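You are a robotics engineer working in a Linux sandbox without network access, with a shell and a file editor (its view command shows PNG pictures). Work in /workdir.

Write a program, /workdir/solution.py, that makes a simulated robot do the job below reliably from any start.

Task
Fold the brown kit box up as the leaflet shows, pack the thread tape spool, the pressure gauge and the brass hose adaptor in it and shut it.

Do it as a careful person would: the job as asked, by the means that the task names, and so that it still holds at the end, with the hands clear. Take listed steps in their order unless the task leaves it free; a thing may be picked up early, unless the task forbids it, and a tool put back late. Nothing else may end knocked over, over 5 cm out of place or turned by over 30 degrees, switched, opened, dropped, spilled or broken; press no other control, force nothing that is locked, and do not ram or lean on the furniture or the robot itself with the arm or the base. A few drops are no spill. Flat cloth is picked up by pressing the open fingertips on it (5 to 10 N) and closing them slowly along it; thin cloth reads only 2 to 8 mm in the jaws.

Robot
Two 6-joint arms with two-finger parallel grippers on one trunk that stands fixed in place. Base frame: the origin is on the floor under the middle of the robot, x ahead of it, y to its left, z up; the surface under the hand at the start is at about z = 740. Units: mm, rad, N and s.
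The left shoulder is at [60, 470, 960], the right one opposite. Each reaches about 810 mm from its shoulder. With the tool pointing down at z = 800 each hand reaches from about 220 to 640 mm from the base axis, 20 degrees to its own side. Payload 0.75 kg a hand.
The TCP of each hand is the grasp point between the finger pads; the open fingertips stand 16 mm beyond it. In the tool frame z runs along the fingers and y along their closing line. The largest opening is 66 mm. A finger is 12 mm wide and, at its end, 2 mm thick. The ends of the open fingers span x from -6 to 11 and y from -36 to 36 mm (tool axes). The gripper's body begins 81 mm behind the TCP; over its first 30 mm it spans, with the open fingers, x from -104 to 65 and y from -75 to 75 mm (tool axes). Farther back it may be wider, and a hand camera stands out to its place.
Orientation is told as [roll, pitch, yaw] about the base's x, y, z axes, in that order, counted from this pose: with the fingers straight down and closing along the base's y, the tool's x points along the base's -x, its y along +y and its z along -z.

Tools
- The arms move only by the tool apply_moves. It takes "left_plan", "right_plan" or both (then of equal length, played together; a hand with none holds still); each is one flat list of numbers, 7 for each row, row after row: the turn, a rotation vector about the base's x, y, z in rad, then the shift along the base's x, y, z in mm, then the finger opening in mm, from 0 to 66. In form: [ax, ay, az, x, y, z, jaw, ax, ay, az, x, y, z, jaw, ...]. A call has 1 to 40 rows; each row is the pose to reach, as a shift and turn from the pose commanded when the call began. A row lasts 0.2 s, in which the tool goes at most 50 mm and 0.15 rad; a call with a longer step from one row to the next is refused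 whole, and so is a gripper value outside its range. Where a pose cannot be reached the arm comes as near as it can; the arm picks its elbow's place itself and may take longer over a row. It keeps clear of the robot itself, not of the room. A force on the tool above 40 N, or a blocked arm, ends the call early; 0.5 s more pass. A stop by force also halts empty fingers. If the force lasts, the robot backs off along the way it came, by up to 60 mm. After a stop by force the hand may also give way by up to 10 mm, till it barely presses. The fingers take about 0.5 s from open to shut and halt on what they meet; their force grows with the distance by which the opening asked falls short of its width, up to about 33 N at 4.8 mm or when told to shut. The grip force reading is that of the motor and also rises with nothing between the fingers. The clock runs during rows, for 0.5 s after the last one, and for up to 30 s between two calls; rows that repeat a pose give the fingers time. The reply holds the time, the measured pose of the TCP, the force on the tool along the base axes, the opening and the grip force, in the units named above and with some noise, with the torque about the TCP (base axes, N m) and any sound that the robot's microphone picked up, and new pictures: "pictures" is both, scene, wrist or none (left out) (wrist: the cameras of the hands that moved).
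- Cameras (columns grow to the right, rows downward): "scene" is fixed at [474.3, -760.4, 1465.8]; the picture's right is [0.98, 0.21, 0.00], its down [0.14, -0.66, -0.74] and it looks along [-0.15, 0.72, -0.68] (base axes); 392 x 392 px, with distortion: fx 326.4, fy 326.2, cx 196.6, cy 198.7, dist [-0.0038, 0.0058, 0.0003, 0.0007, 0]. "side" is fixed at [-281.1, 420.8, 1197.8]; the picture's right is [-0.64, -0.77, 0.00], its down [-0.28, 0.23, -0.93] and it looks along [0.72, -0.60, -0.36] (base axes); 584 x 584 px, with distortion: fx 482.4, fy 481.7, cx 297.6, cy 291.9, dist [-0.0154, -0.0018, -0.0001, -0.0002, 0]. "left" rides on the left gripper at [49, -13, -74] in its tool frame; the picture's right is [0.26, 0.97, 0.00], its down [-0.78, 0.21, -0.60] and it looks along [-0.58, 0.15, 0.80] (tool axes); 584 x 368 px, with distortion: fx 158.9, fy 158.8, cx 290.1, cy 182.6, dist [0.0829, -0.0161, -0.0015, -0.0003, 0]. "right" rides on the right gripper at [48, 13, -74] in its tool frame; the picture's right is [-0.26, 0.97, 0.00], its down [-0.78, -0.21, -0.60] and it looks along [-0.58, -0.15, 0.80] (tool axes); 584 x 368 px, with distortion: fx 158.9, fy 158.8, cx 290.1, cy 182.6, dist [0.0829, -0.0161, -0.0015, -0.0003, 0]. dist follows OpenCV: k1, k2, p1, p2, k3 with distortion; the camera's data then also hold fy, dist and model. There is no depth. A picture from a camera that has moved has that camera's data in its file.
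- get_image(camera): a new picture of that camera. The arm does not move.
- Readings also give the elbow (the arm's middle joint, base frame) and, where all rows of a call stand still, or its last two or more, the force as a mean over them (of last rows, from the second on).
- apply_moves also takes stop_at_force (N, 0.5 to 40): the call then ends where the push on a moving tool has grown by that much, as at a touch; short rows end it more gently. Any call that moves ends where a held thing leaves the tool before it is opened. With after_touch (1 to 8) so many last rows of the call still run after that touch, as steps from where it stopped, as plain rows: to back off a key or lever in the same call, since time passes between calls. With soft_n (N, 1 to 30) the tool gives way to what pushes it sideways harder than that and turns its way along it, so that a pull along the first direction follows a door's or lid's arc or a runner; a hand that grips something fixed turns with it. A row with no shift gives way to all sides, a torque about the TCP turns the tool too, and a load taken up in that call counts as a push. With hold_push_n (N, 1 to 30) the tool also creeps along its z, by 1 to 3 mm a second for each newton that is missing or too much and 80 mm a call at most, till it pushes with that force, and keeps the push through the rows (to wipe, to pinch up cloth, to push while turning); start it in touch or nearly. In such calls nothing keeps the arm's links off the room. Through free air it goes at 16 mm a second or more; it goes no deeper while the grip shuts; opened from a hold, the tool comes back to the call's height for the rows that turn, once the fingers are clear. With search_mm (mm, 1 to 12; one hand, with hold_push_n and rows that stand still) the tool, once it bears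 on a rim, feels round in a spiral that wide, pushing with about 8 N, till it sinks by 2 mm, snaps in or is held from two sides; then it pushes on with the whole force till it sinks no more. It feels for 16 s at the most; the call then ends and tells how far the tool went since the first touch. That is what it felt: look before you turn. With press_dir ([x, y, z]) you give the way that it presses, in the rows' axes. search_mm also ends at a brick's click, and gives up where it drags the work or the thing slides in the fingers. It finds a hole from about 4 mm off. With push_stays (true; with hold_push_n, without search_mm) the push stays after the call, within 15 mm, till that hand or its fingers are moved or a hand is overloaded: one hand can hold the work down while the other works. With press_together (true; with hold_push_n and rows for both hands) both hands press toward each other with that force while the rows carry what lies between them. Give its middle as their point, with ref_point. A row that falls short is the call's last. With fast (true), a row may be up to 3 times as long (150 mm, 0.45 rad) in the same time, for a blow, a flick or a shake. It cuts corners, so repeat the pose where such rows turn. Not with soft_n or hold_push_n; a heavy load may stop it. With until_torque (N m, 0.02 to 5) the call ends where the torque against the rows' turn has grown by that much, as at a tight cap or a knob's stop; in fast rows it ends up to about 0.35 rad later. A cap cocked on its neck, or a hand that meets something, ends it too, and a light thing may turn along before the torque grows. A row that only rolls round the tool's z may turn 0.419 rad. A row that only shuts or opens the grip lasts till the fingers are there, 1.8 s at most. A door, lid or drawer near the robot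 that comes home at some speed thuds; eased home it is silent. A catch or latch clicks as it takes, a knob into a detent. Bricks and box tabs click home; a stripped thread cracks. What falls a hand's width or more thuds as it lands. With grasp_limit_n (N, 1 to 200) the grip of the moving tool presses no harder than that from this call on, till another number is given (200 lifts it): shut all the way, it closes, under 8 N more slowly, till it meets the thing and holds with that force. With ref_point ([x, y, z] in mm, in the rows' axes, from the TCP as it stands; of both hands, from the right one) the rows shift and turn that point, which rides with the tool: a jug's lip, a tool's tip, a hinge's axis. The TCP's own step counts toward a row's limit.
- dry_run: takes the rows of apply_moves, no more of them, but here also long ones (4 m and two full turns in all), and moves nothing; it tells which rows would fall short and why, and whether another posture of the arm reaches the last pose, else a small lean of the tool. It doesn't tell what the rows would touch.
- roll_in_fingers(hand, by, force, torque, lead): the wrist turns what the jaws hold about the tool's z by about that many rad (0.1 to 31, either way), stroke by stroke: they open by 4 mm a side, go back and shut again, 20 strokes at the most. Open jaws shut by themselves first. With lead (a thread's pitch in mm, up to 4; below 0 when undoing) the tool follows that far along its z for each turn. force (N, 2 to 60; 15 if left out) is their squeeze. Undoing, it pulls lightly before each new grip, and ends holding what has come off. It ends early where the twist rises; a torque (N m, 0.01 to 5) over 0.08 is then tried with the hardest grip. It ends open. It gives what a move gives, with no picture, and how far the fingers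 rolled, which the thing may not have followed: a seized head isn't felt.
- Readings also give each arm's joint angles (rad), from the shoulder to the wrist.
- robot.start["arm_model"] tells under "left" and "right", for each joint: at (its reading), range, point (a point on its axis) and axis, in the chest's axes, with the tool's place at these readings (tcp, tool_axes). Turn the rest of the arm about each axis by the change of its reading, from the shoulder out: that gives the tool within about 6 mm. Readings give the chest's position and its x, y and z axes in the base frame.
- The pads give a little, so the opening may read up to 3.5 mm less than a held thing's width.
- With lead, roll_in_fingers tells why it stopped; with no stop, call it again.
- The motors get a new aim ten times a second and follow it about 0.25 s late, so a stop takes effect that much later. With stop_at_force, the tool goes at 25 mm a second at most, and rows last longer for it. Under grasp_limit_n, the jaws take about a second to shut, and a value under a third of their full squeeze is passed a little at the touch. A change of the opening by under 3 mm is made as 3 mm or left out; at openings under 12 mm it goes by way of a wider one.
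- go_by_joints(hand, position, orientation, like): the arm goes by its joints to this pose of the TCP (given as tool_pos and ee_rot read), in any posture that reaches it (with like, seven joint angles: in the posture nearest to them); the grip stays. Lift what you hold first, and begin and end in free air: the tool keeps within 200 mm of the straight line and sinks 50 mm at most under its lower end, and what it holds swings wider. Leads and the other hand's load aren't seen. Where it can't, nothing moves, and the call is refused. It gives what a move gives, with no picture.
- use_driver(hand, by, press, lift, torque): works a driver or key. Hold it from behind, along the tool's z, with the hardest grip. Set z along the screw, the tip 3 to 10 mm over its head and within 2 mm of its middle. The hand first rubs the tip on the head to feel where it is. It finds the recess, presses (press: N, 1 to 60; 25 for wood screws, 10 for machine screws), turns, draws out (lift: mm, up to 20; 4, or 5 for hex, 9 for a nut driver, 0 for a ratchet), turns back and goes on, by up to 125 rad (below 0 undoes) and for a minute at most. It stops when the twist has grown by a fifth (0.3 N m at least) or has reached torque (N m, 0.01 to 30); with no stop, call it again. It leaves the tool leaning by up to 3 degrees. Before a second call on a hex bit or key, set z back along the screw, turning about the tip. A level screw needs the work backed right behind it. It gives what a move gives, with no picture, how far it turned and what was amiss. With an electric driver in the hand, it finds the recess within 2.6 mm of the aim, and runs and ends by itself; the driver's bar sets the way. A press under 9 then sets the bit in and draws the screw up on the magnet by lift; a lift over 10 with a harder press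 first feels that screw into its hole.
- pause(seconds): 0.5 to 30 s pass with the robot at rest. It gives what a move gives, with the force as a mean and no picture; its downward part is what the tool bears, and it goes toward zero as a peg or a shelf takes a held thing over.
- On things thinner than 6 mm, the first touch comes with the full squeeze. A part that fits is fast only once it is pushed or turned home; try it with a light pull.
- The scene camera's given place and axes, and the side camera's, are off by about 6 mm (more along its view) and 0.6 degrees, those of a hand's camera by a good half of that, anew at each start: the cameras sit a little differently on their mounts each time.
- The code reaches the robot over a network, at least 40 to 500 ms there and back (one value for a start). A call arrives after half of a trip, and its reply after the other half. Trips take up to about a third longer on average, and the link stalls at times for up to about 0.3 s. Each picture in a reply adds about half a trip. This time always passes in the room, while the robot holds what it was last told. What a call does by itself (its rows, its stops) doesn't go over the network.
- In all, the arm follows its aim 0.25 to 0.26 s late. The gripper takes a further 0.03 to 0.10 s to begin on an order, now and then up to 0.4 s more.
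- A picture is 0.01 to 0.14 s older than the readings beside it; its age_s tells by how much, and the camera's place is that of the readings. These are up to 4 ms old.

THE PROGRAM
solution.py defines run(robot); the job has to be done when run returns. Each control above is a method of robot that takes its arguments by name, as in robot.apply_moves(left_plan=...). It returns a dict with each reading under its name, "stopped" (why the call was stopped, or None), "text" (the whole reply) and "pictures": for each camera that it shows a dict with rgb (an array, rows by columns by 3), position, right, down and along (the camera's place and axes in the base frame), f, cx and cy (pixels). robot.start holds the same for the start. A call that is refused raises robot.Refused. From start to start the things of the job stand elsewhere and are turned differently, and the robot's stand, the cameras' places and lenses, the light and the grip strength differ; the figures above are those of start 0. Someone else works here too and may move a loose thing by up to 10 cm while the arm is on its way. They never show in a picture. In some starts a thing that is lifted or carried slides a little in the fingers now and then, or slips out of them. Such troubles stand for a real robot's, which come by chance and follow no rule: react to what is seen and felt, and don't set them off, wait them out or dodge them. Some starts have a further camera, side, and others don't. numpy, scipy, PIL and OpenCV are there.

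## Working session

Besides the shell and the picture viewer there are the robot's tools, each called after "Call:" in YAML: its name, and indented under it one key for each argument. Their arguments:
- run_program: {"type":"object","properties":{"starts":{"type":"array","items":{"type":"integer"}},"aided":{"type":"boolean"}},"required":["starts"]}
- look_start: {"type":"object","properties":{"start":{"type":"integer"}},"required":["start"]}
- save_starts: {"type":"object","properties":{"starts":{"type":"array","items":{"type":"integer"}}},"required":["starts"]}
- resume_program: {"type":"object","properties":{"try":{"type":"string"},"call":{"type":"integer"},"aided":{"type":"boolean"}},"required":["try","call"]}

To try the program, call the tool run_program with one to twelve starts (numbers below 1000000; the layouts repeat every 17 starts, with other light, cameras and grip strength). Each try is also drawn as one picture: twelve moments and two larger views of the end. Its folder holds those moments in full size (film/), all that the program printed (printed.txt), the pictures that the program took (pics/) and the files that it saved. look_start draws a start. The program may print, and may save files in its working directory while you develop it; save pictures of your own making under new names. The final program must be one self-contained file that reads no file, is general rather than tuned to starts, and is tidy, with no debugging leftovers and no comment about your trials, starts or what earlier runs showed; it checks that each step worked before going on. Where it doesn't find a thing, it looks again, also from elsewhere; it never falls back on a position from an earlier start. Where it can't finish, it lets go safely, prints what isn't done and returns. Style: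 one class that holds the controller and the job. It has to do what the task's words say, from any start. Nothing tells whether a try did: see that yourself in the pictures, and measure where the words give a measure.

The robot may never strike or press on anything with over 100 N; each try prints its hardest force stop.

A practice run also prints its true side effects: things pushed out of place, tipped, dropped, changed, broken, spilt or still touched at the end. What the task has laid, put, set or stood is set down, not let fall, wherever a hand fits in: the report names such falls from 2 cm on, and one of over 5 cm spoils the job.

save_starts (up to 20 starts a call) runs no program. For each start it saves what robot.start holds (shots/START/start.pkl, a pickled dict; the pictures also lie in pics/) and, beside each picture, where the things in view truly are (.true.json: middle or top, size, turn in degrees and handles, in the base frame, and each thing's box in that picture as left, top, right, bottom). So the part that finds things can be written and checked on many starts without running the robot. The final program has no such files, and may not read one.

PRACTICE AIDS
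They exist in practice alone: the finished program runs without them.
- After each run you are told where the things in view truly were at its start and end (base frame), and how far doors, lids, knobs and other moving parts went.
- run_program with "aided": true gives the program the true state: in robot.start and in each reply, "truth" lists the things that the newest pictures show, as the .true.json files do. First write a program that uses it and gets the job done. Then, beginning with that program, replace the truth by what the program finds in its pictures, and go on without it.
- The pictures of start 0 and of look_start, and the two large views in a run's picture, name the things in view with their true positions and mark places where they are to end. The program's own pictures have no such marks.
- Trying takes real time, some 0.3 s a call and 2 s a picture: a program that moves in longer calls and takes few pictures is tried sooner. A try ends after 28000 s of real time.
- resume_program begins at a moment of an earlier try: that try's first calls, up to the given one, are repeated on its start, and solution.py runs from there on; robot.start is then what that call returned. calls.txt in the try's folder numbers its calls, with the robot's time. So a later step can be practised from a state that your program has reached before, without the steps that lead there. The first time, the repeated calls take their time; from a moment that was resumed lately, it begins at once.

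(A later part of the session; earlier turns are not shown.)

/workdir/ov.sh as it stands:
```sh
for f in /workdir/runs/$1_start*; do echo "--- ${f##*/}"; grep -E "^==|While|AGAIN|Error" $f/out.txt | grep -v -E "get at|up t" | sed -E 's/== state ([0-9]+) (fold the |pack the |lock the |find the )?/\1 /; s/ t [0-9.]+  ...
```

Call:
run_program:
  starts: [17,18,19,23,25,26,30,31,33]
  aided: true

```text
start 17: the program ran to its end; ended at 117 s after 92 calls; force stops 0; side effects: none; picture: runs/064_start17/film.png
truly, at the start (base frame, mm): brown kit box middle [438.0, 68.0, 741.0], turned 159.0 degrees; thread tape spool middle [402.0, -331.0, 749.0], turned -169.0 degrees; brown kit box inside top [437.0, 67.0, 743.0], turned 159.0 degrees; pressure gauge middle [628.0, -266.0, 750.0], turned -35.0 degrees; brass hose adaptor middle [312.0, -283.0, 751.0], turned 146.0 degrees; brown kit box right side middle [338.0, 106.0, 741.0], turned to -0.0 degrees (shut 90.0, open 0.0); brown kit box right back ear middle [305.0, 20.0, 741.0], turned to 0.0 degrees (shut 90.0, open 0.0); brown kit box back wall middle [405.0, -18.0, 741.0], turned to -0.0 degrees (shut 90.0, open 0.0); brown kit box lid flap middle [346.0, -177.0, 741.0], turned to 0.0 degrees (shut 90.0, open 0.0); brown kit box right front ear middle [370.0, 192.0, 741.0], turned to -0.0 degrees (shut 90.0, open 0.0); brown kit box right lid wing middle [284.0, -69.0, 741.0], turned to 0.0 degrees (shut 90.0, open 0.0); brown kit box front wall middle [470.0, 155.0, 741.0], turned to -0.0 degrees (shut 90.0, open 0.0); brown kit box lid middle [375.0, -100.0, 741.0], turned to -0.0 degrees (shut 90.0, open 0.0); brown kit box left lid wing middle [464.0, -136.0, 741.0], turned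 to 0.0 degrees (shut 90.0, open 0.0); brown kit box wall top middle [480.0, 182.0, 741.0], turned to -0.0 degrees (shut 90.0, open 0.0); brown kit box left side middle [538.0, 31.0, 741.0], turned to -0.0 degrees (shut 90.0, open 0.0)
truly, at the end (base frame, mm): brown kit box middle [438.0, 68.0, 741.0], turned 159.0 degrees; thread tape spool middle [402.0, -331.0, 749.0], turned -169.0 degrees; brown kit box inside top [437.0, 67.0, 743.0], turned 159.0 degrees; pressure gauge middle [628.0, -266.0, 750.0], turned -35.0 degrees; brass hose adaptor middle [312.0, -283.0, 751.0], turned 146.0 degrees; brown kit box right front ear middle [370.0, 192.0, 741.0], turned to -0.0 degrees (shut 90.0, open 0.0); brown kit box lid flap middle [346.0, -177.0, 741.0], turned to 0.0 degrees (shut 90.0, open 0.0); brown kit box inner wall middle [490.0, 208.0, 741.0], turned to -0.0 degrees (shut 90.0, open 0.0); brown kit box wall top middle [480.0, 182.0, 741.0], turned to -0.0 degrees (shut 90.0, open 0.0); brown kit box right side middle [338.0, 106.0, 741.0], turned to -0.0 degrees (shut 90.0, open 0.0); brown kit box front wall middle [470.0, 155.0, 741.0], turned to -0.0 degrees (shut 90.0, open 0.0); brown kit box lid middle [375.0, -100.0, 741.0], turned to -0.0 degrees (shut 90.0, open 0.0); brown kit box left lid wing middle [464.0, -136.0, 741.0], turned to 0.0 degrees (shut 90.0, open 0.0); brown kit box right lid wing middle [284.0, -69.0, 741.0], turned to 0.0 degrees (shut 90.0, open 0.0); brown kit box right back ear middle [305.0, 20.0, 741.0], turned to 0.0 degrees (shut 90.0, open 0.0); brown kit box left front ear middle [571.0, 117.0, 741.0], turned to -0.0 degrees (shut 90.0, open 0.0)
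truly, parts that move: brown kit box right side turns from 90 (shut) to 0 (open) degrees: -0 at the start, -0 to -0 on the way, -0 at the end; brown kit box right back ear turns from 90 (shut) to 0 (open) degrees: 0 at the start, 0 to 0 on the way, 0 at the end; brown kit box back wall turns from 90 (shut) to 0 (open) degrees: -0 at the start, -0 to -0 on the way, -0 at the end; brown kit box lid flap turns from 90 (shut) to 0 (open) degrees: 0 at the start, 0 to 0 on the way, 0 at the end; brown kit box right front ear turns from 90 (shut) to 0 (open) degrees: -0 at the start, -0 to -0 on the way, -0 at the end; brown kit box right lid wing turns from 90 (shut) to 0 (open) degrees: 0 at the start, 0 to 0 on the way, 0 at the end; brown kit box front wall turns from 90 (shut) to 0 (open) degrees: -0 at the start, -0 to -0 on the way, -0 at the end; brown kit box lid turns from 90 (shut) to 0 (open) degrees: -0 at the start, -0 to -0 on the way, -0 at the end

start 18: the program ran to its end; ended at 1054 s after 396 calls; force stops 0; side effects: none; picture: runs/064_start18/film.png
truly, at the start (base frame, mm): brown kit box middle [472.0, -32.0, 741.0], turned 15.0 degrees; thread tape spool middle [560.0, -259.0, 749.0], turned 38.0 degrees; brown kit box inside top [471.0, -30.0, 743.0], turned 15.0 degrees; pressure gauge middle [325.0, -250.0, 750.0], turned 152.0 degrees; brass hose adaptor middle [379.0, -329.0, 751.0], turned -64.0 degrees; brown kit box left back ear middle [345.0, 30.0, 741.0], turned to 0.0 degrees (shut 90.0, open 0.0); brown kit box left side middle [368.0, -59.0, 741.0], turned to -0.0 degrees (shut 90.0, open 0.0); brown kit box back wall middle [448.0, 57.0, 741.0], turned to -0.0 degrees (shut 90.0, open 0.0); brown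 kit box left lid wing middle [333.0, 120.0, 741.0], turned to 0.0 degrees (shut 90.0, open 0.0); brown kit box lid middle [426.0, 141.0, 741.0], turned to -0.0 degrees (shut 90.0, open 0.0); brown kit box left front ear middle [392.0, -149.0, 741.0], turned to -0.0 degrees (shut 90.0, open 0.0); brown kit box front wall middle [495.0, -121.0, 741.0], turned to -0.0 degrees (shut 90.0, open 0.0); brown kit box right back ear middle [552.0, 84.0, 741.0], turned to 0.0 degrees (shut 90.0, open 0.0); brown kit box lid flap middle [405.0, 221.0, 741.0], turned to 0.0 degrees (shut 90.0, open 0.0); brown kit box wall top middle [502.0, -149.0, 741.0], turned to -0.0 degrees (shut 90.0, open 0.0); brown kit box right side middle [575.0, -5.0, 741.0], turned to -0.0 degrees (shut 90.0, open 0.0)
truly, at the end (base frame, mm): brown kit box middle [388.0, -24.0, 741.0], turned -15.0 degrees; thread tape spool middle [347.0, -19.0, 752.0], turned 128.0 degrees; brown kit box inside top [388.0, -22.0, 743.0], turned -15.0 degrees; pressure gauge middle [413.0, -40.0, 753.0], turned -106.0 degrees; brass hose adaptor middle [403.0, 11.0, 754.0], turned 54.0 degrees; brown kit box wall top middle [371.0, -85.0, 793.0], turned to 81.7 degrees (shut 90.0, open 0.0); brown kit box front wall middle [371.0, -88.0, 767.0], turned to 89.5 degrees (shut 90.0, open 0.0); brown kit box inner wall middle [372.0, -81.0, 768.0], turned to 97.4 degrees (shut 90.0, open 0.0); brown kit box lid flap middle [374.0, -77.0, 765.0], turned to 84.5 degrees (shut 90.0, open 0.0); brown kit box left back ear middle [353.0, 51.0, 766.0], turned to 89.5 degrees (shut 90.0, open 0.0); brown kit box lid middle [389.0, -17.0, 789.0], turned to 95.2 degrees (shut 90.0, open 0.0); brown kit box back wall middle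 [405.0, 42.0, 767.0], turned to 87.7 degrees (shut 90.0, open 0.0); brown kit box right side middle [466.0, -44.0, 767.0], turned to 90.2 degrees (shut 90.0, open 0.0); brown kit box right lid wing middle [461.0, -38.0, 770.0], turned to 97.5 degrees (shut 90.0, open 0.0); brown kit box left side middle [309.0, -3.0, 767.0], turned to 91.2 degrees (shut 90.0, open 0.0); brown kit box left lid wing middle [317.0, 0.0, 770.0], turned to 97.8 degrees (shut 90.0, open 0.0)
truly, parts that move: brown kit box left back ear turns from 90 (shut) to 0 (open) degrees: 0 at the start, -68.2 to 148.8 on the way, 89.5 at the end; brown kit box left side turns from 90 (shut) to 0 (open) degrees: -0 at the start, -0 to 157.7 on the way, 91.2 at the end; brown kit box back wall turns from 90 (shut) to 0 (open) degrees: -0 at the start, -3.3 to 90.5 on the way, 87.7 at the end; brown kit box left lid wing turns from 90 (shut) to 0 (open) degrees: 0 at the start, 0 to 165.2 on the way, 97.8 at the end; brown kit box lid turns from 90 (shut) to 0 (open) degrees: -0 at the start, -0.2 to 95.2 on the way, 95.2 at the end; brown kit box left front ear turns from 90 (shut) to 0 (open) degrees: -0 at the start, -68.3 to 147.6 on the way, 89.6 at the end; brown kit box front wall turns from 90 (shut) to 0 (open) degrees: -0 at the start, -3.4 to 90.5 on the way, 89.5 at the end; brown kit box right back ear turns from 90 (shut) to 0 (open) degrees: 0 at the start, -73.8 to 148.1 on the way, 89.5 at the end

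start 19: the program ran to its end; ended at 1980 s after 763 calls; force stops 1, the hardest at 40 N; side effects: none; picture: runs/064_start19/film.png
truly, at the start (base frame, mm): brown kit box middle [425.0, 62.0, 741.0], turned 22.0 degrees; thread tape spool middle [266.0, -308.0, 749.0], turned 54.0 degrees; brown kit box inside top [425.0, 64.0, 743.0], turned 22.0 degrees; pressure gauge middle [513.0, -219.0, 750.0], turned -68.0 degrees; brass hose adaptor middle [422.0, -228.0, 751.0], turned -55.0 degrees; brown kit box left back ear middle [291.0, 106.0, 741.0], turned to 0.0 degrees (shut 90.0, open 0.0); brown kit box back wall middle [390.0, 148.0, 741.0], turned to -0.0 degrees (shut 90.0, open 0.0); brown kit box left side middle [326.0, 22.0, 741.0], turned to -0.0 degrees (shut 90.0, open 0.0); brown kit box left lid wing middle [267.0, 194.0, 741.0], turned to 0.0 degrees (shut 90.0, open 0.0); brown kit box lid middle [357.0, 228.0, 741.0], turned to -0.0 degrees (shut 90.0, open 0.0); brown kit box left front ear middle [362.0, -64.0, 741.0], turned to -0.0 degrees (shut 90.0, open 0.0); brown kit box front wall middle [460.0, -23.0, 741.0], turned to -0.0 degrees (shut 90.0, open 0.0); brown kit box right back ear middle [489.0, 188.0, 741.0], turned to 0.0 degrees (shut 90.0, open 0.0); brown kit box right side middle [524.0, 103.0, 741.0], turned to -0.0 degrees (shut 90.0, open 0.0); brown kit box wall top middle [471.0, -50.0, 741.0], turned to -0.0 degrees (shut 90.0, open 0.0); brown kit box right lid wing middle [444.0, 267.0, 741.0], turned to 0.0 degrees (shut 90.0, open 0.0)
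truly, at the end (base frame, mm): brown kit box middle [366.0, 39.0, 741.0], turned 11.0 degrees; thread tape spool middle [321.0, 34.0, 752.0], turned -123.0 degrees; brown kit box inside top [366.0, 40.0, 743.0], turned 11.0 degrees; pressure gauge middle [404.0, 41.0, 753.0], turned -81.0 degrees; brass hose adaptor middle [369.0, 72.0, 754.0], turned 12.0 degrees; brown kit box lid middle [351.0, 118.0, 841.0], turned to 55.1 degrees (shut 90.0, open 0.0); brown kit box lid flap middle [357.0, 85.0, 913.0], turned to 31.5 degrees (shut 90.0, open 0.0); brown kit box right lid wing middle [428.0, 113.0, 838.0], turned to 98.5 degrees (shut 90.0, open 0.0); brown kit box left lid wing middle [281.0, 86.0, 838.0], turned to 97.7 degrees (shut 90.0, open 0.0); brown kit box back wall middle [351.0, 120.0, 762.0], turned to 51.6 degrees (shut 90.0, open 0.0); brown kit box right back ear middle [405.0, 111.0, 766.0], turned to 88.5 degrees (shut 90.0, open 0.0); brown kit box left back ear middle [303.0, 92.0, 766.0], turned to 88.5 degrees (shut 90.0, open 0.0); brown kit box wall top middle [387.0, -75.0, 763.0], turned to 57.4 degrees (shut 90.0, open 0.0); brown kit box inner wall middle [384.0, -56.0, 782.0], turned to 62.3 degrees (shut 90.0, open 0.0); brown kit box right side middle [445.0, 53.0, 767.0], turned to 91.9 degrees (shut 90.0, open 0.0); brown kit box left side middle [287.0, 24.0, 767.0], turned to 91.9 degrees (shut 90.0, open 0.0)
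truly, parts that move: brown kit box left back ear turns from 90 (shut) to 0 (open) degrees: 0 at the start, -58.8 to 146.9 on the way, 88.5 at the end; brown kit box back wall turns from 90 (shut) to 0 (open) degrees: -0 at the start, -4.7 to 90.5 on the way, 51.6 at the end; brown kit box left side turns from 90 (shut) to 0 (open) degrees: -0 at the start, -0 to 154.8 on the way, 91.9 at the end; brown kit box left lid wing turns from 90 (shut) to 0 (open) degrees: 0 at the start, 0 to 163.4 on the way, 97.7 at the end; brown kit box lid turns from 90 (shut) to 0 (open) degrees: -0 at the start, -1 to 91.1 on the way, 55.1 at the end; brown kit box left front ear turns from 90 (shut) to 0 (open) degrees: -0 at the start, -58.8 to 147.7 on the way, 87.8 at the end; brown kit box front wall turns from 90 (shut) to 0 (open) degrees: -0 at the start, -2.9 to 90.5 on the way, 20.5 at the end; brown kit box right back ear turns from 90 (shut) to 0 (open) degrees: 0 at the start, -74.3 to 148.3 on the way, 88.5 at the end

start 23: the program ran to its end; ended at 1262 s after 581 calls; force stops 0; side effects: none; picture: runs/064_start23/film.png
truly, at the start (base frame, mm): brown kit box middle [317.0, 131.0, 741.0], turned 38.0 degrees; thread tape spool middle [591.0, -179.0, 749.0], turned -64.0 degrees; brown kit box inside top [316.0, 132.0, 743.0], turned 38.0 degrees; pressure gauge middle [616.0, 59.0, 750.0], turned -53.0 degrees; brass hose adaptor middle [503.0, -49.0, 751.0], turned -75.0 degrees; brown kit box back wall middle [261.0, 204.0, 741.0], turned to -0.0 degrees (shut 90.0, open 0.0); brown kit box right side middle [402.0, 196.0, 741.0], turned to -0.0 degrees (shut 90.0, open 0.0); brown kit box front wall middle [373.0, 58.0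, 741.0], turned to -0.0 degrees (shut 90.0, open 0.0); brown kit box left front ear middle [289.0, -8.0, 741.0], turned to -0.0 degrees (shut 90.0, open 0.0); brown kit box left side middle [232.0, 65.0, 741.0], turned to -0.0 degrees (shut 90.0, open 0.0); brown kit box right back ear middle [346.0, 269.0, 741.0], turned to 0.0 degrees (shut 90.0, open 0.0); brown kit box wall top middle [391.0, 35.0, 741.0], turned to -0.0 degrees (shut 90.0, open 0.0); brown kit box right front ear middle [458.0, 123.0, 741.0], turned to -0.0 degrees (shut 90.0, open 0.0); brown kit box left back ear middle [176.0, 138.0, 741.0], turned to 0.0 degrees (shut 90.0, open 0.0); brown kit box inner wall middle [408.0, 12.0, 741.0], turned to -0.0 degrees (shut 90.0, open 0.0); brown kit box lid middle [208.0, 273.0, 741.0], turned to -0.0 degrees (shut 90.0, open 0.0)
truly, at the end (base frame, mm): brown kit box middle [380.0, 40.0, 741.0], turned 8.0 degrees; thread tape spool middle [660.0, -378.0, 749.0], turned -83.0 degrees; brown kit box inside top [380.0, 42.0, 743.0], turned 8.0 degrees; pressure gauge middle [557.0, 220.0, 750.0], turned -46.0 degrees; brass hose adaptor middle [397.0, -92.0, 751.0], turned -87.0 degrees; brown kit box lid flap middle [348.0, 276.0, 817.0], turned to 54.7 degrees (shut 90.0, open 0.0); brown kit box left lid wing middle [282.0, 199.0, 796.0], turned to 95.0 degrees (shut 90.0, open 0.0); brown kit box lid middle [357.0, 212.0, 777.0], turned to -0.1 degrees (shut 90.0, open 0.0); brown kit box right lid wing middle [431.0, 219.0, 796.0], turned to 97.0 degrees (shut 90.0, open 0.0); leaflet middle [551.0, 476.0, 873.0], turned -38.0 degrees; brown kit box back wall middle [368.0, 131.0, 750.0], turned to 18.5 degrees (shut 90.0, open 0.0); brown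 kit box left back ear middle [318.0, 98.0, 767.0], turned to 86.6 degrees (shut 90.0, open 0.0); brown kit box right back ear middle [424.0, 112.0, 767.0], turned to 86.3 degrees (shut 90.0, open 0.0); brown kit box wall top middle [388.0, -22.0, 793.0], turned to 80.7 degrees (shut 90.0, open 0.0); brown kit box left side middle [299.0, 29.0, 767.0], turned to 89.3 degrees (shut 90.0, open 0.0); brown kit box front wall middle [389.0, -26.0, 767.0], turned to 89.5 degrees (shut 90.0, open 0.0)
truly, parts that move: brown kit box back wall turns from 90 (shut) to 0 (open) degrees: -0 at the start, -4 to 50.7 on the way, 18.5 at the end; brown kit box right side turns from 90 (shut) to 0 (open) degrees: -0 at the start, -0 to 158.8 on the way, 90.2 at the end; brown kit box front wall turns from 90 (shut) to 0 (open) degrees: -0 at the start, -5 to 90.5 on the way, 89.5 at the end; brown kit box left front ear turns from 90 (shut) to 0 (open) degrees: -0 at the start, -61.9 to 148.7 on the way, 89.6 at the end; brown kit box left side turns from 90 (shut) to 0 (open) degrees: -0 at the start, -0 to 155.9 on the way, 89.3 at the end; brown kit box right back ear turns from 90 (shut) to 0 (open) degrees: 0 at the start, -71.9 to 147.1 on the way, 86.3 at the end; brown kit box wall top turns from 90 (shut) to 0 (open) degrees: -0 at the start, -0 to 97.6 on the way, 80.7 at the end; brown kit box right front ear turns from 90 (shut) to 0 (open) degrees: -0 at the start, -71.9 to 148.6 on the way, 89.6 at the end

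start 25: the program ran to its end; ended at 1221 s after 430 calls; force stops 0; side effects: none; picture: runs/064_start25/film.png
truly, at the start (base frame, mm): brown kit box middle [356.0, 42.0, 741.0], turned 26.0 degrees; thread tape spool middle [441.0, -362.0, 749.0], turned -32.0 degrees; brown kit box inside top [355.0, 44.0, 743.0], turned 26.0 degrees; pressure gauge middle [316.0, -227.0, 750.0], turned 33.0 degrees; brass hose adaptor middle [482.0, -215.0, 751.0], turned 161.0 degrees; brown kit box front wall middle [397.0, -41.0, 741.0], turned to -0.0 degrees (shut 90.0, open 0.0); brown kit box left side middle [260.0, -5.0, 741.0], turned to -0.0 degrees (shut 90.0, open 0.0); brown kit box back wall middle [315.0, 125.0, 741.0], turned to -0.0 degrees (shut 90.0, open 0.0); brown kit box wall top middle [409.0, -67.0, 741.0], turned to -0.0 degrees (shut 90.0, open 0.0); brown kit box right side middle [452.0, 89.0, 741.0], turned to -0.0 degrees (shut 90.0, open 0.0); brown kit box left front ear middle [301.0, -88.0, 741.0], turned to -0.0 degrees (shut 90.0, open 0.0); brown kit box inner wall middle [422.0, -92.0, 741.0], turned to -0.0 degrees (shut 90.0, open 0.0); brown kit box right front ear middle [493.0, 6.0, 741.0], turned to -0.0 degrees (shut 90.0, open 0.0); brown kit box left back ear middle [219.0, 77.0, 741.0], turned to 0.0 degrees (shut 90.0, open 0.0); brown kit box right back ear middle [411.0, 172.0, 741.0], turned to 0.0 degrees (shut 90.0, open 0.0); brown kit box lid middle [277.0, 203.0, 741.0], turned to -0.0 degrees (shut 90.0, open 0.0)
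truly, at the end (base frame, mm): brown kit box middle [324.0, -72.0, 741.0], turned -17.0 degrees; thread tape spool middle [285.0, -65.0, 752.0], turned -147.0 degrees; pressure gauge middle [354.0, -94.0, 753.0], turned -109.0 degrees; brass hose adaptor middle [342.0, -43.0, 754.0], turned -21.0 degrees; brown kit box wall top middle [305.0, -133.0, 793.0], turned to 81.8 degrees (shut 90.0, open 0.0); brown kit box front wall middle [304.0, -136.0, 767.0], turned to 89.5 degrees (shut 90.0, open 0.0); brown kit box inner wall middle [306.0, -129.0, 768.0], turned to 97.3 degrees (shut 90.0, open 0.0); brown kit box lid flap middle [307.0, -125.0, 766.0], turned to 85.1 degrees (shut 90.0, open 0.0); brown kit box right side middle [401.0, -97.0, 767.0], turned to 90.4 degrees (shut 90.0, open 0.0); brown kit box right lid wing middle [396.0, -90.0, 771.0], turned to 98.2 degrees (shut 90.0, open 0.0); brown kit box lid middle [326.0, -66.0, 790.0], turned to 94.7 degrees (shut 90.0, open 0.0); brown kit box left lid wing middle [254.0, -46.0, 771.0], turned to 97.4 degrees (shut 90.0, open 0.0); brown kit box left side middle [246.0, -48.0, 767.0], turned to 89.8 degrees (shut 90.0, open 0.0); brown kit box right back ear middle [393.0, -28.0, 767.0], turned to 89.5 degrees (shut 90.0, open 0.0); brown kit box back wall middle [344.0, -8.0, 767.0], turned to 87.7 degrees (shut 90.0, open 0.0); brown kit box left back ear middle [292.0, 4.0, 767.0], turned to 89.5 degrees (shut 90.0, open 0.0)
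truly, parts that move: brown kit box front wall turns from 90 (shut) to 0 (open) degrees: -0 at the start, -8 to 90.5 on the way, 89.5 at the end; brown kit box left side turns from 90 (shut) to 0 (open) degrees: -0 at the start, -0 to 155.2 on the way, 89.8 at the end; brown kit box back wall turns from 90 (shut) to 0 (open) degrees: -0 at the start, -5.9 to 90.5 on the way, 87.7 at the end; brown kit box wall top turns from 90 (shut) to 0 (open) degrees: -0 at the start, -0.5 to 97.7 on the way, 81.8 at the end; brown kit box right side turns from 90 (shut) to 0 (open) degrees: -0 at the start, -0 to 159.3 on the way, 90.4 at the end; brown kit box left front ear turns from 90 (shut) to 0 (open) degrees: -0 at the start, -60.3 to 150.6 on the way, 89.6 at the end; brown kit box inner wall turns from 90 (shut) to 0 (open) degrees: -0 at the start, -0.2 to 109.6 on the way, 97.3 at the end; brown kit box right front ear turns from 90 (shut) to 0 (open) degrees: -0 at the start, -73.5 to 147.2 on the way, 89.6 at the end

start 26: the program ran to its end; ended at 1074 s after 422 calls; force stops 0; side effects: none; picture: runs/064_start26/film.png
truly, at the start (base frame, mm): brown kit box middle [432.0, 16.0, 741.0], turned -5.0 degrees; thread tape spool middle [454.0, -380.0, 749.0], turned 156.0 degrees; brown kit box inside top [432.0, 17.0, 743.0], turned -5.0 degrees; pressure gauge middle [481.0, -247.0, 750.0], turned -133.0 degrees; brass hose adaptor middle [342.0, -387.0, 751.0], turned -171.0 degrees; brown kit box left side middle [325.0, 26.0, 741.0], turned to -0.0 degrees (shut 90.0, open 0.0); brown kit box left front ear middle [317.0, -66.0, 741.0], turned to -0.0 degrees (shut 90.0, open 0.0); brown kit box left back ear middle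 [334.0, 117.0, 741.0], turned to 0.0 degrees (shut 90.0, open 0.0); brown kit box front wall middle [423.0, -76.0, 741.0], turned to -0.0 degrees (shut 90.0, open 0.0); brown kit box wall top middle [421.0, -105.0, 741.0], turned to -0.0 degrees (shut 90.0, open 0.0); brown kit box back wall middle [441.0, 108.0, 741.0], turned to -0.0 degrees (shut 90.0, open 0.0); brown kit box inner wall middle [418.0, -133.0, 741.0], turned to -0.0 degrees (shut 90.0, open 0.0); brown kit box left lid wing middle [354.0, 206.0, 741.0], turned to 0.0 degrees (shut 90.0, open 0.0); brown kit box lid middle [449.0, 194.0, 741.0], turned to -0.0 degrees (shut 90.0, open 0.0); brown kit box right side middle [539.0, 6.0, 741.0], turned to -0.0 degrees (shut 90.0, open 0.0); brown kit box right front ear middle [530.0, -86.0, 741.0], turned to -0.0 degrees (shut 90.0, open 0.0)
truly, at the end (base frame, mm): brown kit box middle [546.0, -58.0, 742.0], turned 44.0 degrees; thread tape spool middle [454.0, -380.0, 749.0], turned 156.0 degrees; brown kit box inside top [545.0, -56.0, 743.0], turned 44.0 degrees; pressure gauge middle [481.0, -247.0, 750.0], turned -133.0 degrees; brass hose adaptor middle [342.0, -387.0, 751.0], turned -171.0 degrees; brown kit box lid flap middle [370.0, 123.0, 759.0], turned to 56.8 degrees (shut 90.0, open 0.0); brown kit box right lid wing middle [472.0, 125.0, 760.0], turned to 98.2 degrees (shut 90.0, open 0.0); brown kit box left side middle [489.0, -114.0, 767.0], turned to 91.9 degrees (shut 90.0, open 0.0); brown kit box left front ear middle [554.0, -139.0, 766.0], turned to 88.6 degrees (shut 90.0, open 0.0); brown kit box lid middle [421.0, 71.0, 741.0], turned to 0.0 degrees (shut 90.0, open 0.0); brown kit box left back ear middle [464.0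, -48.0, 766.0], turned to 86.5 degrees (shut 90.0, open 0.0); brown kit box inner wall middle [596.0, -109.0, 793.0], turned to 63.3 degrees (shut 90.0, open 0.0); brown kit box wall top middle [614.0, -127.0, 785.0], turned to 54.4 degrees (shut 90.0, open 0.0); brown kit box left lid wing middle [350.0, 6.0, 745.0], turned to 9.5 degrees (shut 90.0, open 0.0); brown kit box front wall middle [604.0, -117.0, 762.0], turned to 51.4 degrees (shut 90.0, open 0.0); brown kit box right back ear middle [538.0, 26.0, 767.0], turned to 85.3 degrees (shut 90.0, open 0.0)
truly, parts that move: brown kit box left side turns from 90 (shut) to 0 (open) degrees: -0 at the start, -0 to 160 on the way, 91.9 at the end; brown kit box left front ear turns from 90 (shut) to 0 (open) degrees: -0 at the start, -75.7 to 147 on the way, 88.6 at the end; brown kit box left back ear turns from 90 (shut) to 0 (open) degrees: 0 at the start, -75.6 to 149.7 on the way, 86.5 at the end; brown kit box front wall turns from 90 (shut) to 0 (open) degrees: -0 at the start, -5.7 to 90.5 on the way, 51.4 at the end; brown kit box wall top turns from 90 (shut) to 0 (open) degrees: -0 at the start, -0 to 98 on the way, 54.4 at the end; brown kit box back wall turns from 90 (shut) to 0 (open) degrees: -0 at the start, -5.1 to 1.6 on the way, -0 at the end; brown kit box inner wall turns from 90 (shut) to 0 (open) degrees: -0 at the start, -0.1 to 108.5 on the way, 63.3 at the end; brown kit box left lid wing turns from 90 (shut) to 0 (open) degrees: 0 at the start, 0 to 24.6 on the way, 9.5 at the end

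start 30: the program ran to its end; ended at 1294 s after 492 calls; force stops 0; side effects: none; picture: runs/064_start30/film.png
truly, at the start (base frame, mm): brown kit box middle [392.0, 307.0, 741.0], turned 40.0 degrees; thread tape spool middle [576.0, -120.0, 749.0], turned 58.0 degrees; brown kit box inside top [391.0, 309.0, 743.0], turned 40.0 degrees; pressure gauge middle [588.0, 58.0, 750.0], turned -18.0 degrees; brass hose adaptor middle [287.0, -8.0, 751.0], turned -53.0 degrees; brown kit box right side middle [475.0, 376.0, 741.0], turned to -0.0 degrees (shut 90.0, open 0.0); leaflet middle [652.0, 449.0, 873.0], turned -47.0 degrees; brown kit box right back ear middle [416.0, 446.0, 741.0], turned to 0.0 degrees (shut 90.0, open 0.0); brown kit box right front ear middle [534.0, 304.0, 741.0], turned to -0.0 degrees (shut 90.0, open 0.0); brown kit box back wall middle [333.0, 379.0, 741.0], turned to -0.0 degrees (shut 90.0, open 0.0); brown kit box front wall middle [451.0, 236.0, 741.0], turned to -0.0 degrees (shut 90.0, open 0.0); brown kit box wall top middle [469.0, 214.0, 741.0], turned to -0.0 degrees (shut 90.0, open 0.0); brown kit box left front ear middle [369.0, 168.0, 741.0], turned to -0.0 degrees (shut 90.0, open 0.0); brown kit box inner wall middle [487.0, 192.0, 741.0], turned to -0.0 degrees (shut 90.0, open 0.0); brown kit box left side middle [310.0, 239.0, 741.0], turned to -0.0 degrees (shut 90.0, open 0.0); brown kit box right lid wing middle [350.0, 509.0, 741.0], turned to 0.0 degrees (shut 90.0, open 0.0)
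truly, at the end (base frame, mm): brown kit box wall top middle [461.0, -139.0, 793.0], turned to 82.5 degrees (shut 90.0, open 0.0); brown kit box front wall middle [460.0, -142.0, 767.0], turned to 89.5 degrees (shut 90.0, open 0.0); brown kit box inner wall middle [461.0, -135.0, 768.0], turned to 96.7 degrees (shut 90.0, open 0.0); brown kit box lid flap middle [462.0, -131.0, 765.0], turned to 84.4 degrees (shut 90.0, open 0.0); leaflet middle [652.0, 449.0, 873.0], turned -47.0 degrees; brown kit box left side middle [392.0, -62.0, 767.0], turned to 91.2 degrees (shut 90.0, open 0.0); brown kit box left lid wing middle [398.0, -58.0, 770.0], turned to 93.3 degrees (shut 90.0, open 0.0); brown kit box lid middle [473.0, -69.0, 789.0], turned to 95.3 degrees (shut 90.0, open 0.0); brown kit box right lid wing middle [547.0, -84.0, 770.0], turned to 94.1 degrees (shut 90.0, open 0.0); brown kit box right side middle [552.0, -90.0, 767.0], turned to 90.1 degrees (shut 90.0, open 0.0); brown kit box back wall middle [484.0, -10.0, 767.0], turned to 87.7 degrees (shut 90.0, open 0.0); brown kit box right back ear middle [535.0, -23.0, 767.0], turned to 89.5 degrees (shut 90.0, open 0.0)
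truly, parts that move: brown kit box right side turns from 90 (shut) to 0 (open) degrees: -0 at the start, -0 to 156.9 on the way, 90.1 at the end; brown kit box right back ear turns from 90 (shut) to 0 (open) degrees: 0 at the start, -60 to 147.5 on the way, 89.5 at the end; brown kit box right front ear turns from 90 (shut) to 0 (open) degrees: -0 at the start, -59.7 to 147.6 on the way, 89.6 at the end; brown kit box back wall turns from 90 (shut) to 0 (open) degrees: -0 at the start, -1.2 to 90.5 on the way, 87.7 at the end; brown kit box front wall turns from 90 (shut) to 0 (open) degrees: -0 at the start, -5.1 to 90.5 on the way, 89.5 at the end; brown kit box wall top turns from 90 (shut) to 0 (open) degrees: -0 at the start, -0 to 98.4 on the way, 82.5 at the end; brown kit box left front ear turns from 90 (shut) to 0 (open) degrees: -0 at the start, -64.7 to 148.3 on the way, 89.6 at the end; brown kit box inner wall turns from 90 (shut) to 0 (open) degrees: -0 at the start, -1.9 to 107.4 on the way, 96.7 at the end

start 31: the program ran to its end; ended at 1150 s after 462 calls; force stops 0; side effects: none; picture: runs/064_start31/film.png
truly, at the start (base frame, mm): brown kit box middle [471.0, 42.0, 741.0], turned 23.0 degrees; thread tape spool middle [488.0, -285.0, 749.0], turned 95.0 degrees; brown kit box inside top [470.0, 43.0, 743.0], turned 23.0 degrees; pressure gauge middle [323.0, -226.0, 750.0], turned 61.0 degrees; brass hose adaptor middle [413.0, -236.0, 751.0], turned -122.0 degrees; brown kit box left back ear middle [336.0, 83.0, 741.0], turned to 0.0 degrees (shut 90.0, open 0.0); brown kit box left side middle [372.0, -1.0, 741.0], turned to -0.0 degrees (shut 90.0, open 0.0); brown kit box left lid wing middle [310.0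, 171.0, 741.0], turned to 0.0 degrees (shut 90.0, open 0.0); brown kit box back wall middle [434.0, 127.0, 741.0], turned to -0.0 degrees (shut 90.0, open 0.0); brown kit box left front ear middle [409.0, -86.0, 741.0], turned to -0.0 degrees (shut 90.0, open 0.0); brown kit box lid middle [399.0, 206.0, 741.0], turned to -0.0 degrees (shut 90.0, open 0.0); brown kit box lid flap middle [366.0, 282.0, 741.0], turned to 0.0 degrees (shut 90.0, open 0.0); brown kit box front wall middle [507.0, -43.0, 741.0], turned to -0.0 degrees (shut 90.0, open 0.0); brown kit box wall top middle [519.0, -69.0, 741.0], turned to -0.0 degrees (shut 90.0, open 0.0); brown kit box right back ear middle [532.0, 169.0, 741.0], turned to 0.0 degrees (shut 90.0, open 0.0); brown kit box right lid wing middle [486.0, 247.0, 741.0], turned to 0.0 degrees (shut 90.0, open 0.0)
truly, at the end (base frame, mm): brown kit box middle [419.0, -67.0, 741.0], turned 0.0 degrees; thread tape spool middle [382.0, -72.0, 752.0], turned -115.0 degrees; brown kit box inside top [419.0, -65.0, 743.0], turned 0.0 degrees; pressure gauge middle [451.0, -79.0, 753.0], turned -90.0 degrees; brass hose adaptor middle [427.0, -32.0, 754.0], turned -122.0 degrees; brown kit box wall top middle [419.0, -130.0, 793.0], turned to 81.9 degrees (shut 90.0, open 0.0); brown kit box front wall middle [419.0, -134.0, 767.0], turned to 89.5 degrees (shut 90.0, open 0.0); brown kit box inner wall middle [419.0, -127.0, 768.0], turned to 97.2 degrees (shut 90.0, open 0.0); brown kit box lid flap middle [419.0, -122.0, 767.0], turned to 85.2 degrees (shut 90.0, open 0.0); brown kit box left side middle [338.0, -67.0, 767.0], turned to 91.1 degrees (shut 90.0, open 0.0); brown kit box left lid wing middle [345.0, -62.0, 771.0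], turned to 96.7 degrees (shut 90.0, open 0.0); brown kit box lid middle [419.0, -60.0, 790.0], turned to 94.5 degrees (shut 90.0, open 0.0); brown kit box right side middle [501.0, -67.0, 767.0], turned to 90.0 degrees (shut 90.0, open 0.0); brown kit box left back ear middle [367.0, -3.0, 766.0], turned to 89.5 degrees (shut 90.0, open 0.0); brown kit box back wall middle [420.0, 1.0, 767.0], turned to 87.7 degrees (shut 90.0, open 0.0); brown kit box right back ear middle [472.0, -4.0, 767.0], turned to 89.5 degrees (shut 90.0, open 0.0)
truly, parts that move: brown kit box left back ear turns from 90 (shut) to 0 (open) degrees: 0 at the start, -63.9 to 147.8 on the way, 89.5 at the end; brown kit box left side turns from 90 (shut) to 0 (open) degrees: -0 at the start, -0 to 156.4 on the way, 91.1 at the end; brown kit box left lid wing turns from 90 (shut) to 0 (open) degrees: 0 at the start, 0 to 163.3 on the way, 96.7 at the end; brown kit box back wall turns from 90 (shut) to 0 (open) degrees: -0 at the start, -2.7 to 90.5 on the way, 87.7 at the end; brown kit box left front ear turns from 90 (shut) to 0 (open) degrees: -0 at the start, -63.9 to 147.2 on the way, 89.6 at the end; brown kit box lid turns from 90 (shut) to 0 (open) degrees: -0 at the start, -0.2 to 94.6 on the way, 94.5 at the end; brown kit box lid flap turns from 90 (shut) to 0 (open) degrees: 0 at the start, 0 to 116.7 on the way, 85.2 at the end; brown kit box front wall turns from 90 (shut) to 0 (open) degrees: -0 at the start, -2.1 to 90.5 on the way, 89.5 at the end

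start 33: the program ran to its end; ended at 1180 s after 443 calls; force stops 0; side effects: none; picture: runs/064_start33/film.png
truly, at the start (base frame, mm): brown kit box middle [369.0, 129.0, 741.0], turned 5.0 degrees; thread tape spool middle [422.0, -295.0, 749.0], turned 153.0 degrees; brown kit box inside top [368.0, 131.0, 743.0], turned 5.0 degrees; pressure gauge middle [330.0, -232.0, 750.0], turned -83.0 degrees; brass hose adaptor middle [226.0, -224.0, 751.0], turned -155.0 degrees; brown kit box front wall middle [377.0, 37.0, 741.0], turned to -0.0 degrees (shut 90.0, open 0.0); brown kit box left side middle [262.0, 119.0, 741.0], turned to -0.0 degrees (shut 90.0, open 0.0); brown kit box left front ear middle [270.0, 27.0, 741.0], turned to -0.0 degrees (shut 90.0, open 0.0); brown kit box wall top middle [380.0, 8.0, 741.0], turned to -0.0 degrees (shut 90.0, open 0.0); brown kit box back wall middle [360.0, 221.0, 741.0], turned to -0.0 degrees (shut 90.0, open 0.0); brown kit box inner wall middle [382.0, -20.0, 741.0], turned to -0.0 degrees (shut 90.0, open 0.0); brown kit box left back ear middle [254.0, 211.0, 741.0], turned to 0.0 degrees (shut 90.0, open 0.0); brown kit box right side middle [475.0, 139.0, 741.0], turned to -0.0 degrees (shut 90.0, open 0.0); brown kit box right front ear middle [484.0, 47.0, 741.0], turned to -0.0 degrees (shut 90.0, open 0.0); brown kit box right back ear middle [467.0, 230.0, 741.0], turned to 0.0 degrees (shut 90.0, open 0.0); brown kit box lid middle [352.0, 308.0, 741.0], turned to -0.0 degrees (shut 90.0, open 0.0)
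truly, at the end (base frame, mm): brown kit box middle [343.0, -27.0, 741.0], turned -24.0 degrees; brown kit box inside top [344.0, -26.0, 743.0], turned -24.0 degrees; pressure gauge middle [374.0, -50.0, 753.0], turned -114.0 degrees; brass hose adaptor middle [367.0, 0.0, 754.0], turned -84.0 degrees; brown kit box wall top middle [317.0, -85.0, 793.0], turned to 81.8 degrees (shut 90.0, open 0.0); brown kit box front wall middle [316.0, -88.0, 767.0], turned to 89.5 degrees (shut 90.0, open 0.0); brown kit box inner wall middle [319.0, -82.0, 768.0], turned to 97.3 degrees (shut 90.0, open 0.0); brown kit box lid flap middle [321.0, -78.0, 765.0], turned to 84.4 degrees (shut 90.0, open 0.0); brown kit box left back ear middle [321.0, 52.0, 767.0], turned to 89.5 degrees (shut 90.0, open 0.0); brown kit box right side middle [417.0, -61.0, 767.0], turned to 90.1 degrees (shut 90.0, open 0.0); brown kit box lid middle [346.0, -21.0, 789.0], turned to 95.3 degrees (shut 90.0, open 0.0); brown kit box back wall middle [371.0, 34.0, 767.0], turned to 87.7 degrees (shut 90.0, open 0.0); brown kit box left lid wing middle [277.0, 8.0, 770.0], turned to 96.7 degrees (shut 90.0, open 0.0); brown kit box left side middle [269.0, 6.0, 767.0], turned to 90.0 degrees (shut 90.0, open 0.0); brown kit box right back ear middle [417.0, 9.0, 767.0], turned to 89.5 degrees (shut 90.0, open 0.0)
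truly, parts that move: brown kit box front wall turns from 90 (shut) to 0 (open) degrees: -0 at the start, -5 to 90.5 on the way, 89.5 at the end; brown kit box left side turns from 90 (shut) to 0 (open) degrees: -0 at the start, -0 to 150.6 on the way, 90 at the end; brown kit box left front ear turns from 90 (shut) to 0 (open) degrees: -0 at the start, -44.2 to 151 on the way, 89.6 at the end; brown kit box wall top turns from 90 (shut) to 0 (open) degrees: -0 at the start, -0.2 to 98.5 on the way, 81.8 at the end; brown kit box back wall turns from 90 (shut) to 0 (open) degrees: -0 at the start, -4.6 to 90.5 on the way, 87.7 at the end; brown kit box inner wall turns from 90 (shut) to 0 (open) degrees: -0 at the start, -0.3 to 109.4 on the way, 97.3 at the end; brown kit box left back ear turns from 90 (shut) to 0 (open) degrees: 0 at the start, -44.2 to 147.7 on the way, 89.5 at the end; brown kit box right side turns from 90 (shut) to 0 (open) degrees: -0 at the start, -0 to 160 on the way, 90.1 at the end
```

```bash
cd /workdir; sh ov.sh 064 | fold -w 250
```

```text
--- 064_start17
14 things;

--- 064_start18
14 things;34 side-;60 side+;75 fe+;93 fe-;112 be-;130 be+;[169] AGAIN;[190] AGAIN;215 front wall;241 flap;262 wing+;306 wing-;327 raise the lid;339 adaptor;352 spool;363 gauge;364 check the contents;394 shut the lid;

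--- 064_start19
14 things;37 side+;64 side-;78 fe-;92 be+;108 be-;126 fe+;[159] AGAIN;[186] AGAIN;228 front wall;257 flap;277 wing+;313 wing-;338 raise the lid;355 adaptor;370 spool;391 gauge;[424] AGAIN;[454] AGAIN;[484] AGAIN;487 check the contents;[522] AGAIN;!!r
ow 9 (left hand):  40 N;!!the lid is blocked.;!!the box has moved.;!!the box has moved.;!!the box has moved.;!!the box has moved.;

--- 064_start23
14 things;75 side+;102 side-;118 be+;131 fe-;144 be-;166 fe+;[214] AGAIN;[235] AGAIN;262 front wall;290 flap;319 wing+;356 wing-;377 raise the lid;!!the adaptor does not stay in view.;!!the adaptor does not stay in view.;!!the adaptor does not stay i
n view.;!!the adaptor does not stay in view.;!!the adaptor is out of reach.;!!the adaptor does not stay in view.;!!the adaptor does not stay in view.;

--- 064_start25
14 things;35 side+;60 side-;74 be+;91 be-;106 fe-;126 fe+;[173] AGAIN;[194] AGAIN;221 front wall;257 flap;278 wing+;!!a move ended early (out of reach, approached as far as the arm can: row 6 (row 6: the arm would meet the other arm; short by 4.0 mm 
and 0.0 rad)).;344 wing-;363 raise the lid;376 adaptor;387 spool;398 gauge;399 check the contents;427 shut the lid;

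--- 064_start26
14 things;43 side-;67 side+;82 fe+;97 be-;115 be+;130 fe-;[171] AGAIN;[196] AGAIN;229 front wall;255 flap;276 wing+;[305] AGAIN;[322] AGAIN;!!the wing- cannot be made out.;!!the wing- cannot be made out.;!!the wing- cannot be made out.;!!the wing- ca
nnot be made out.;!!the wing- cannot be made out.;

--- 064_start30
14 things;71 side-;!!the adaptor does not stay in view.;132 side+;150 fe+;172 be+;187 be-;202 fe-;[248] AGAIN;[282] AGAIN;307 front wall;339 flap;366 wing+;392 wing-;414 raise the lid;430 adaptor;443 spool;454 gauge;455 check the contents;489 shut th
e lid;

--- 064_start31
14 things;43 side-;76 side+;93 be-;106 fe+;126 fe-;147 be+;[192] AGAIN;[215] AGAIN;[261] AGAIN;286 front wall;312 flap;339 wing+;370 wing-;389 raise the lid;406 adaptor;417 spool;429 gauge;432 check the contents;460 shut the lid;

--- 064_start33
14 things;46 side+;90 side-;106 be+;120 be-;133 fe-;155 fe+;[204] AGAIN;[226] AGAIN;261 front wall;282 flap;309 wing+;[337] AGAIN;357 wing-;376 raise the lid;388 adaptor;399 spool;410 gauge;412 check the contents;440 shut the lid;
```

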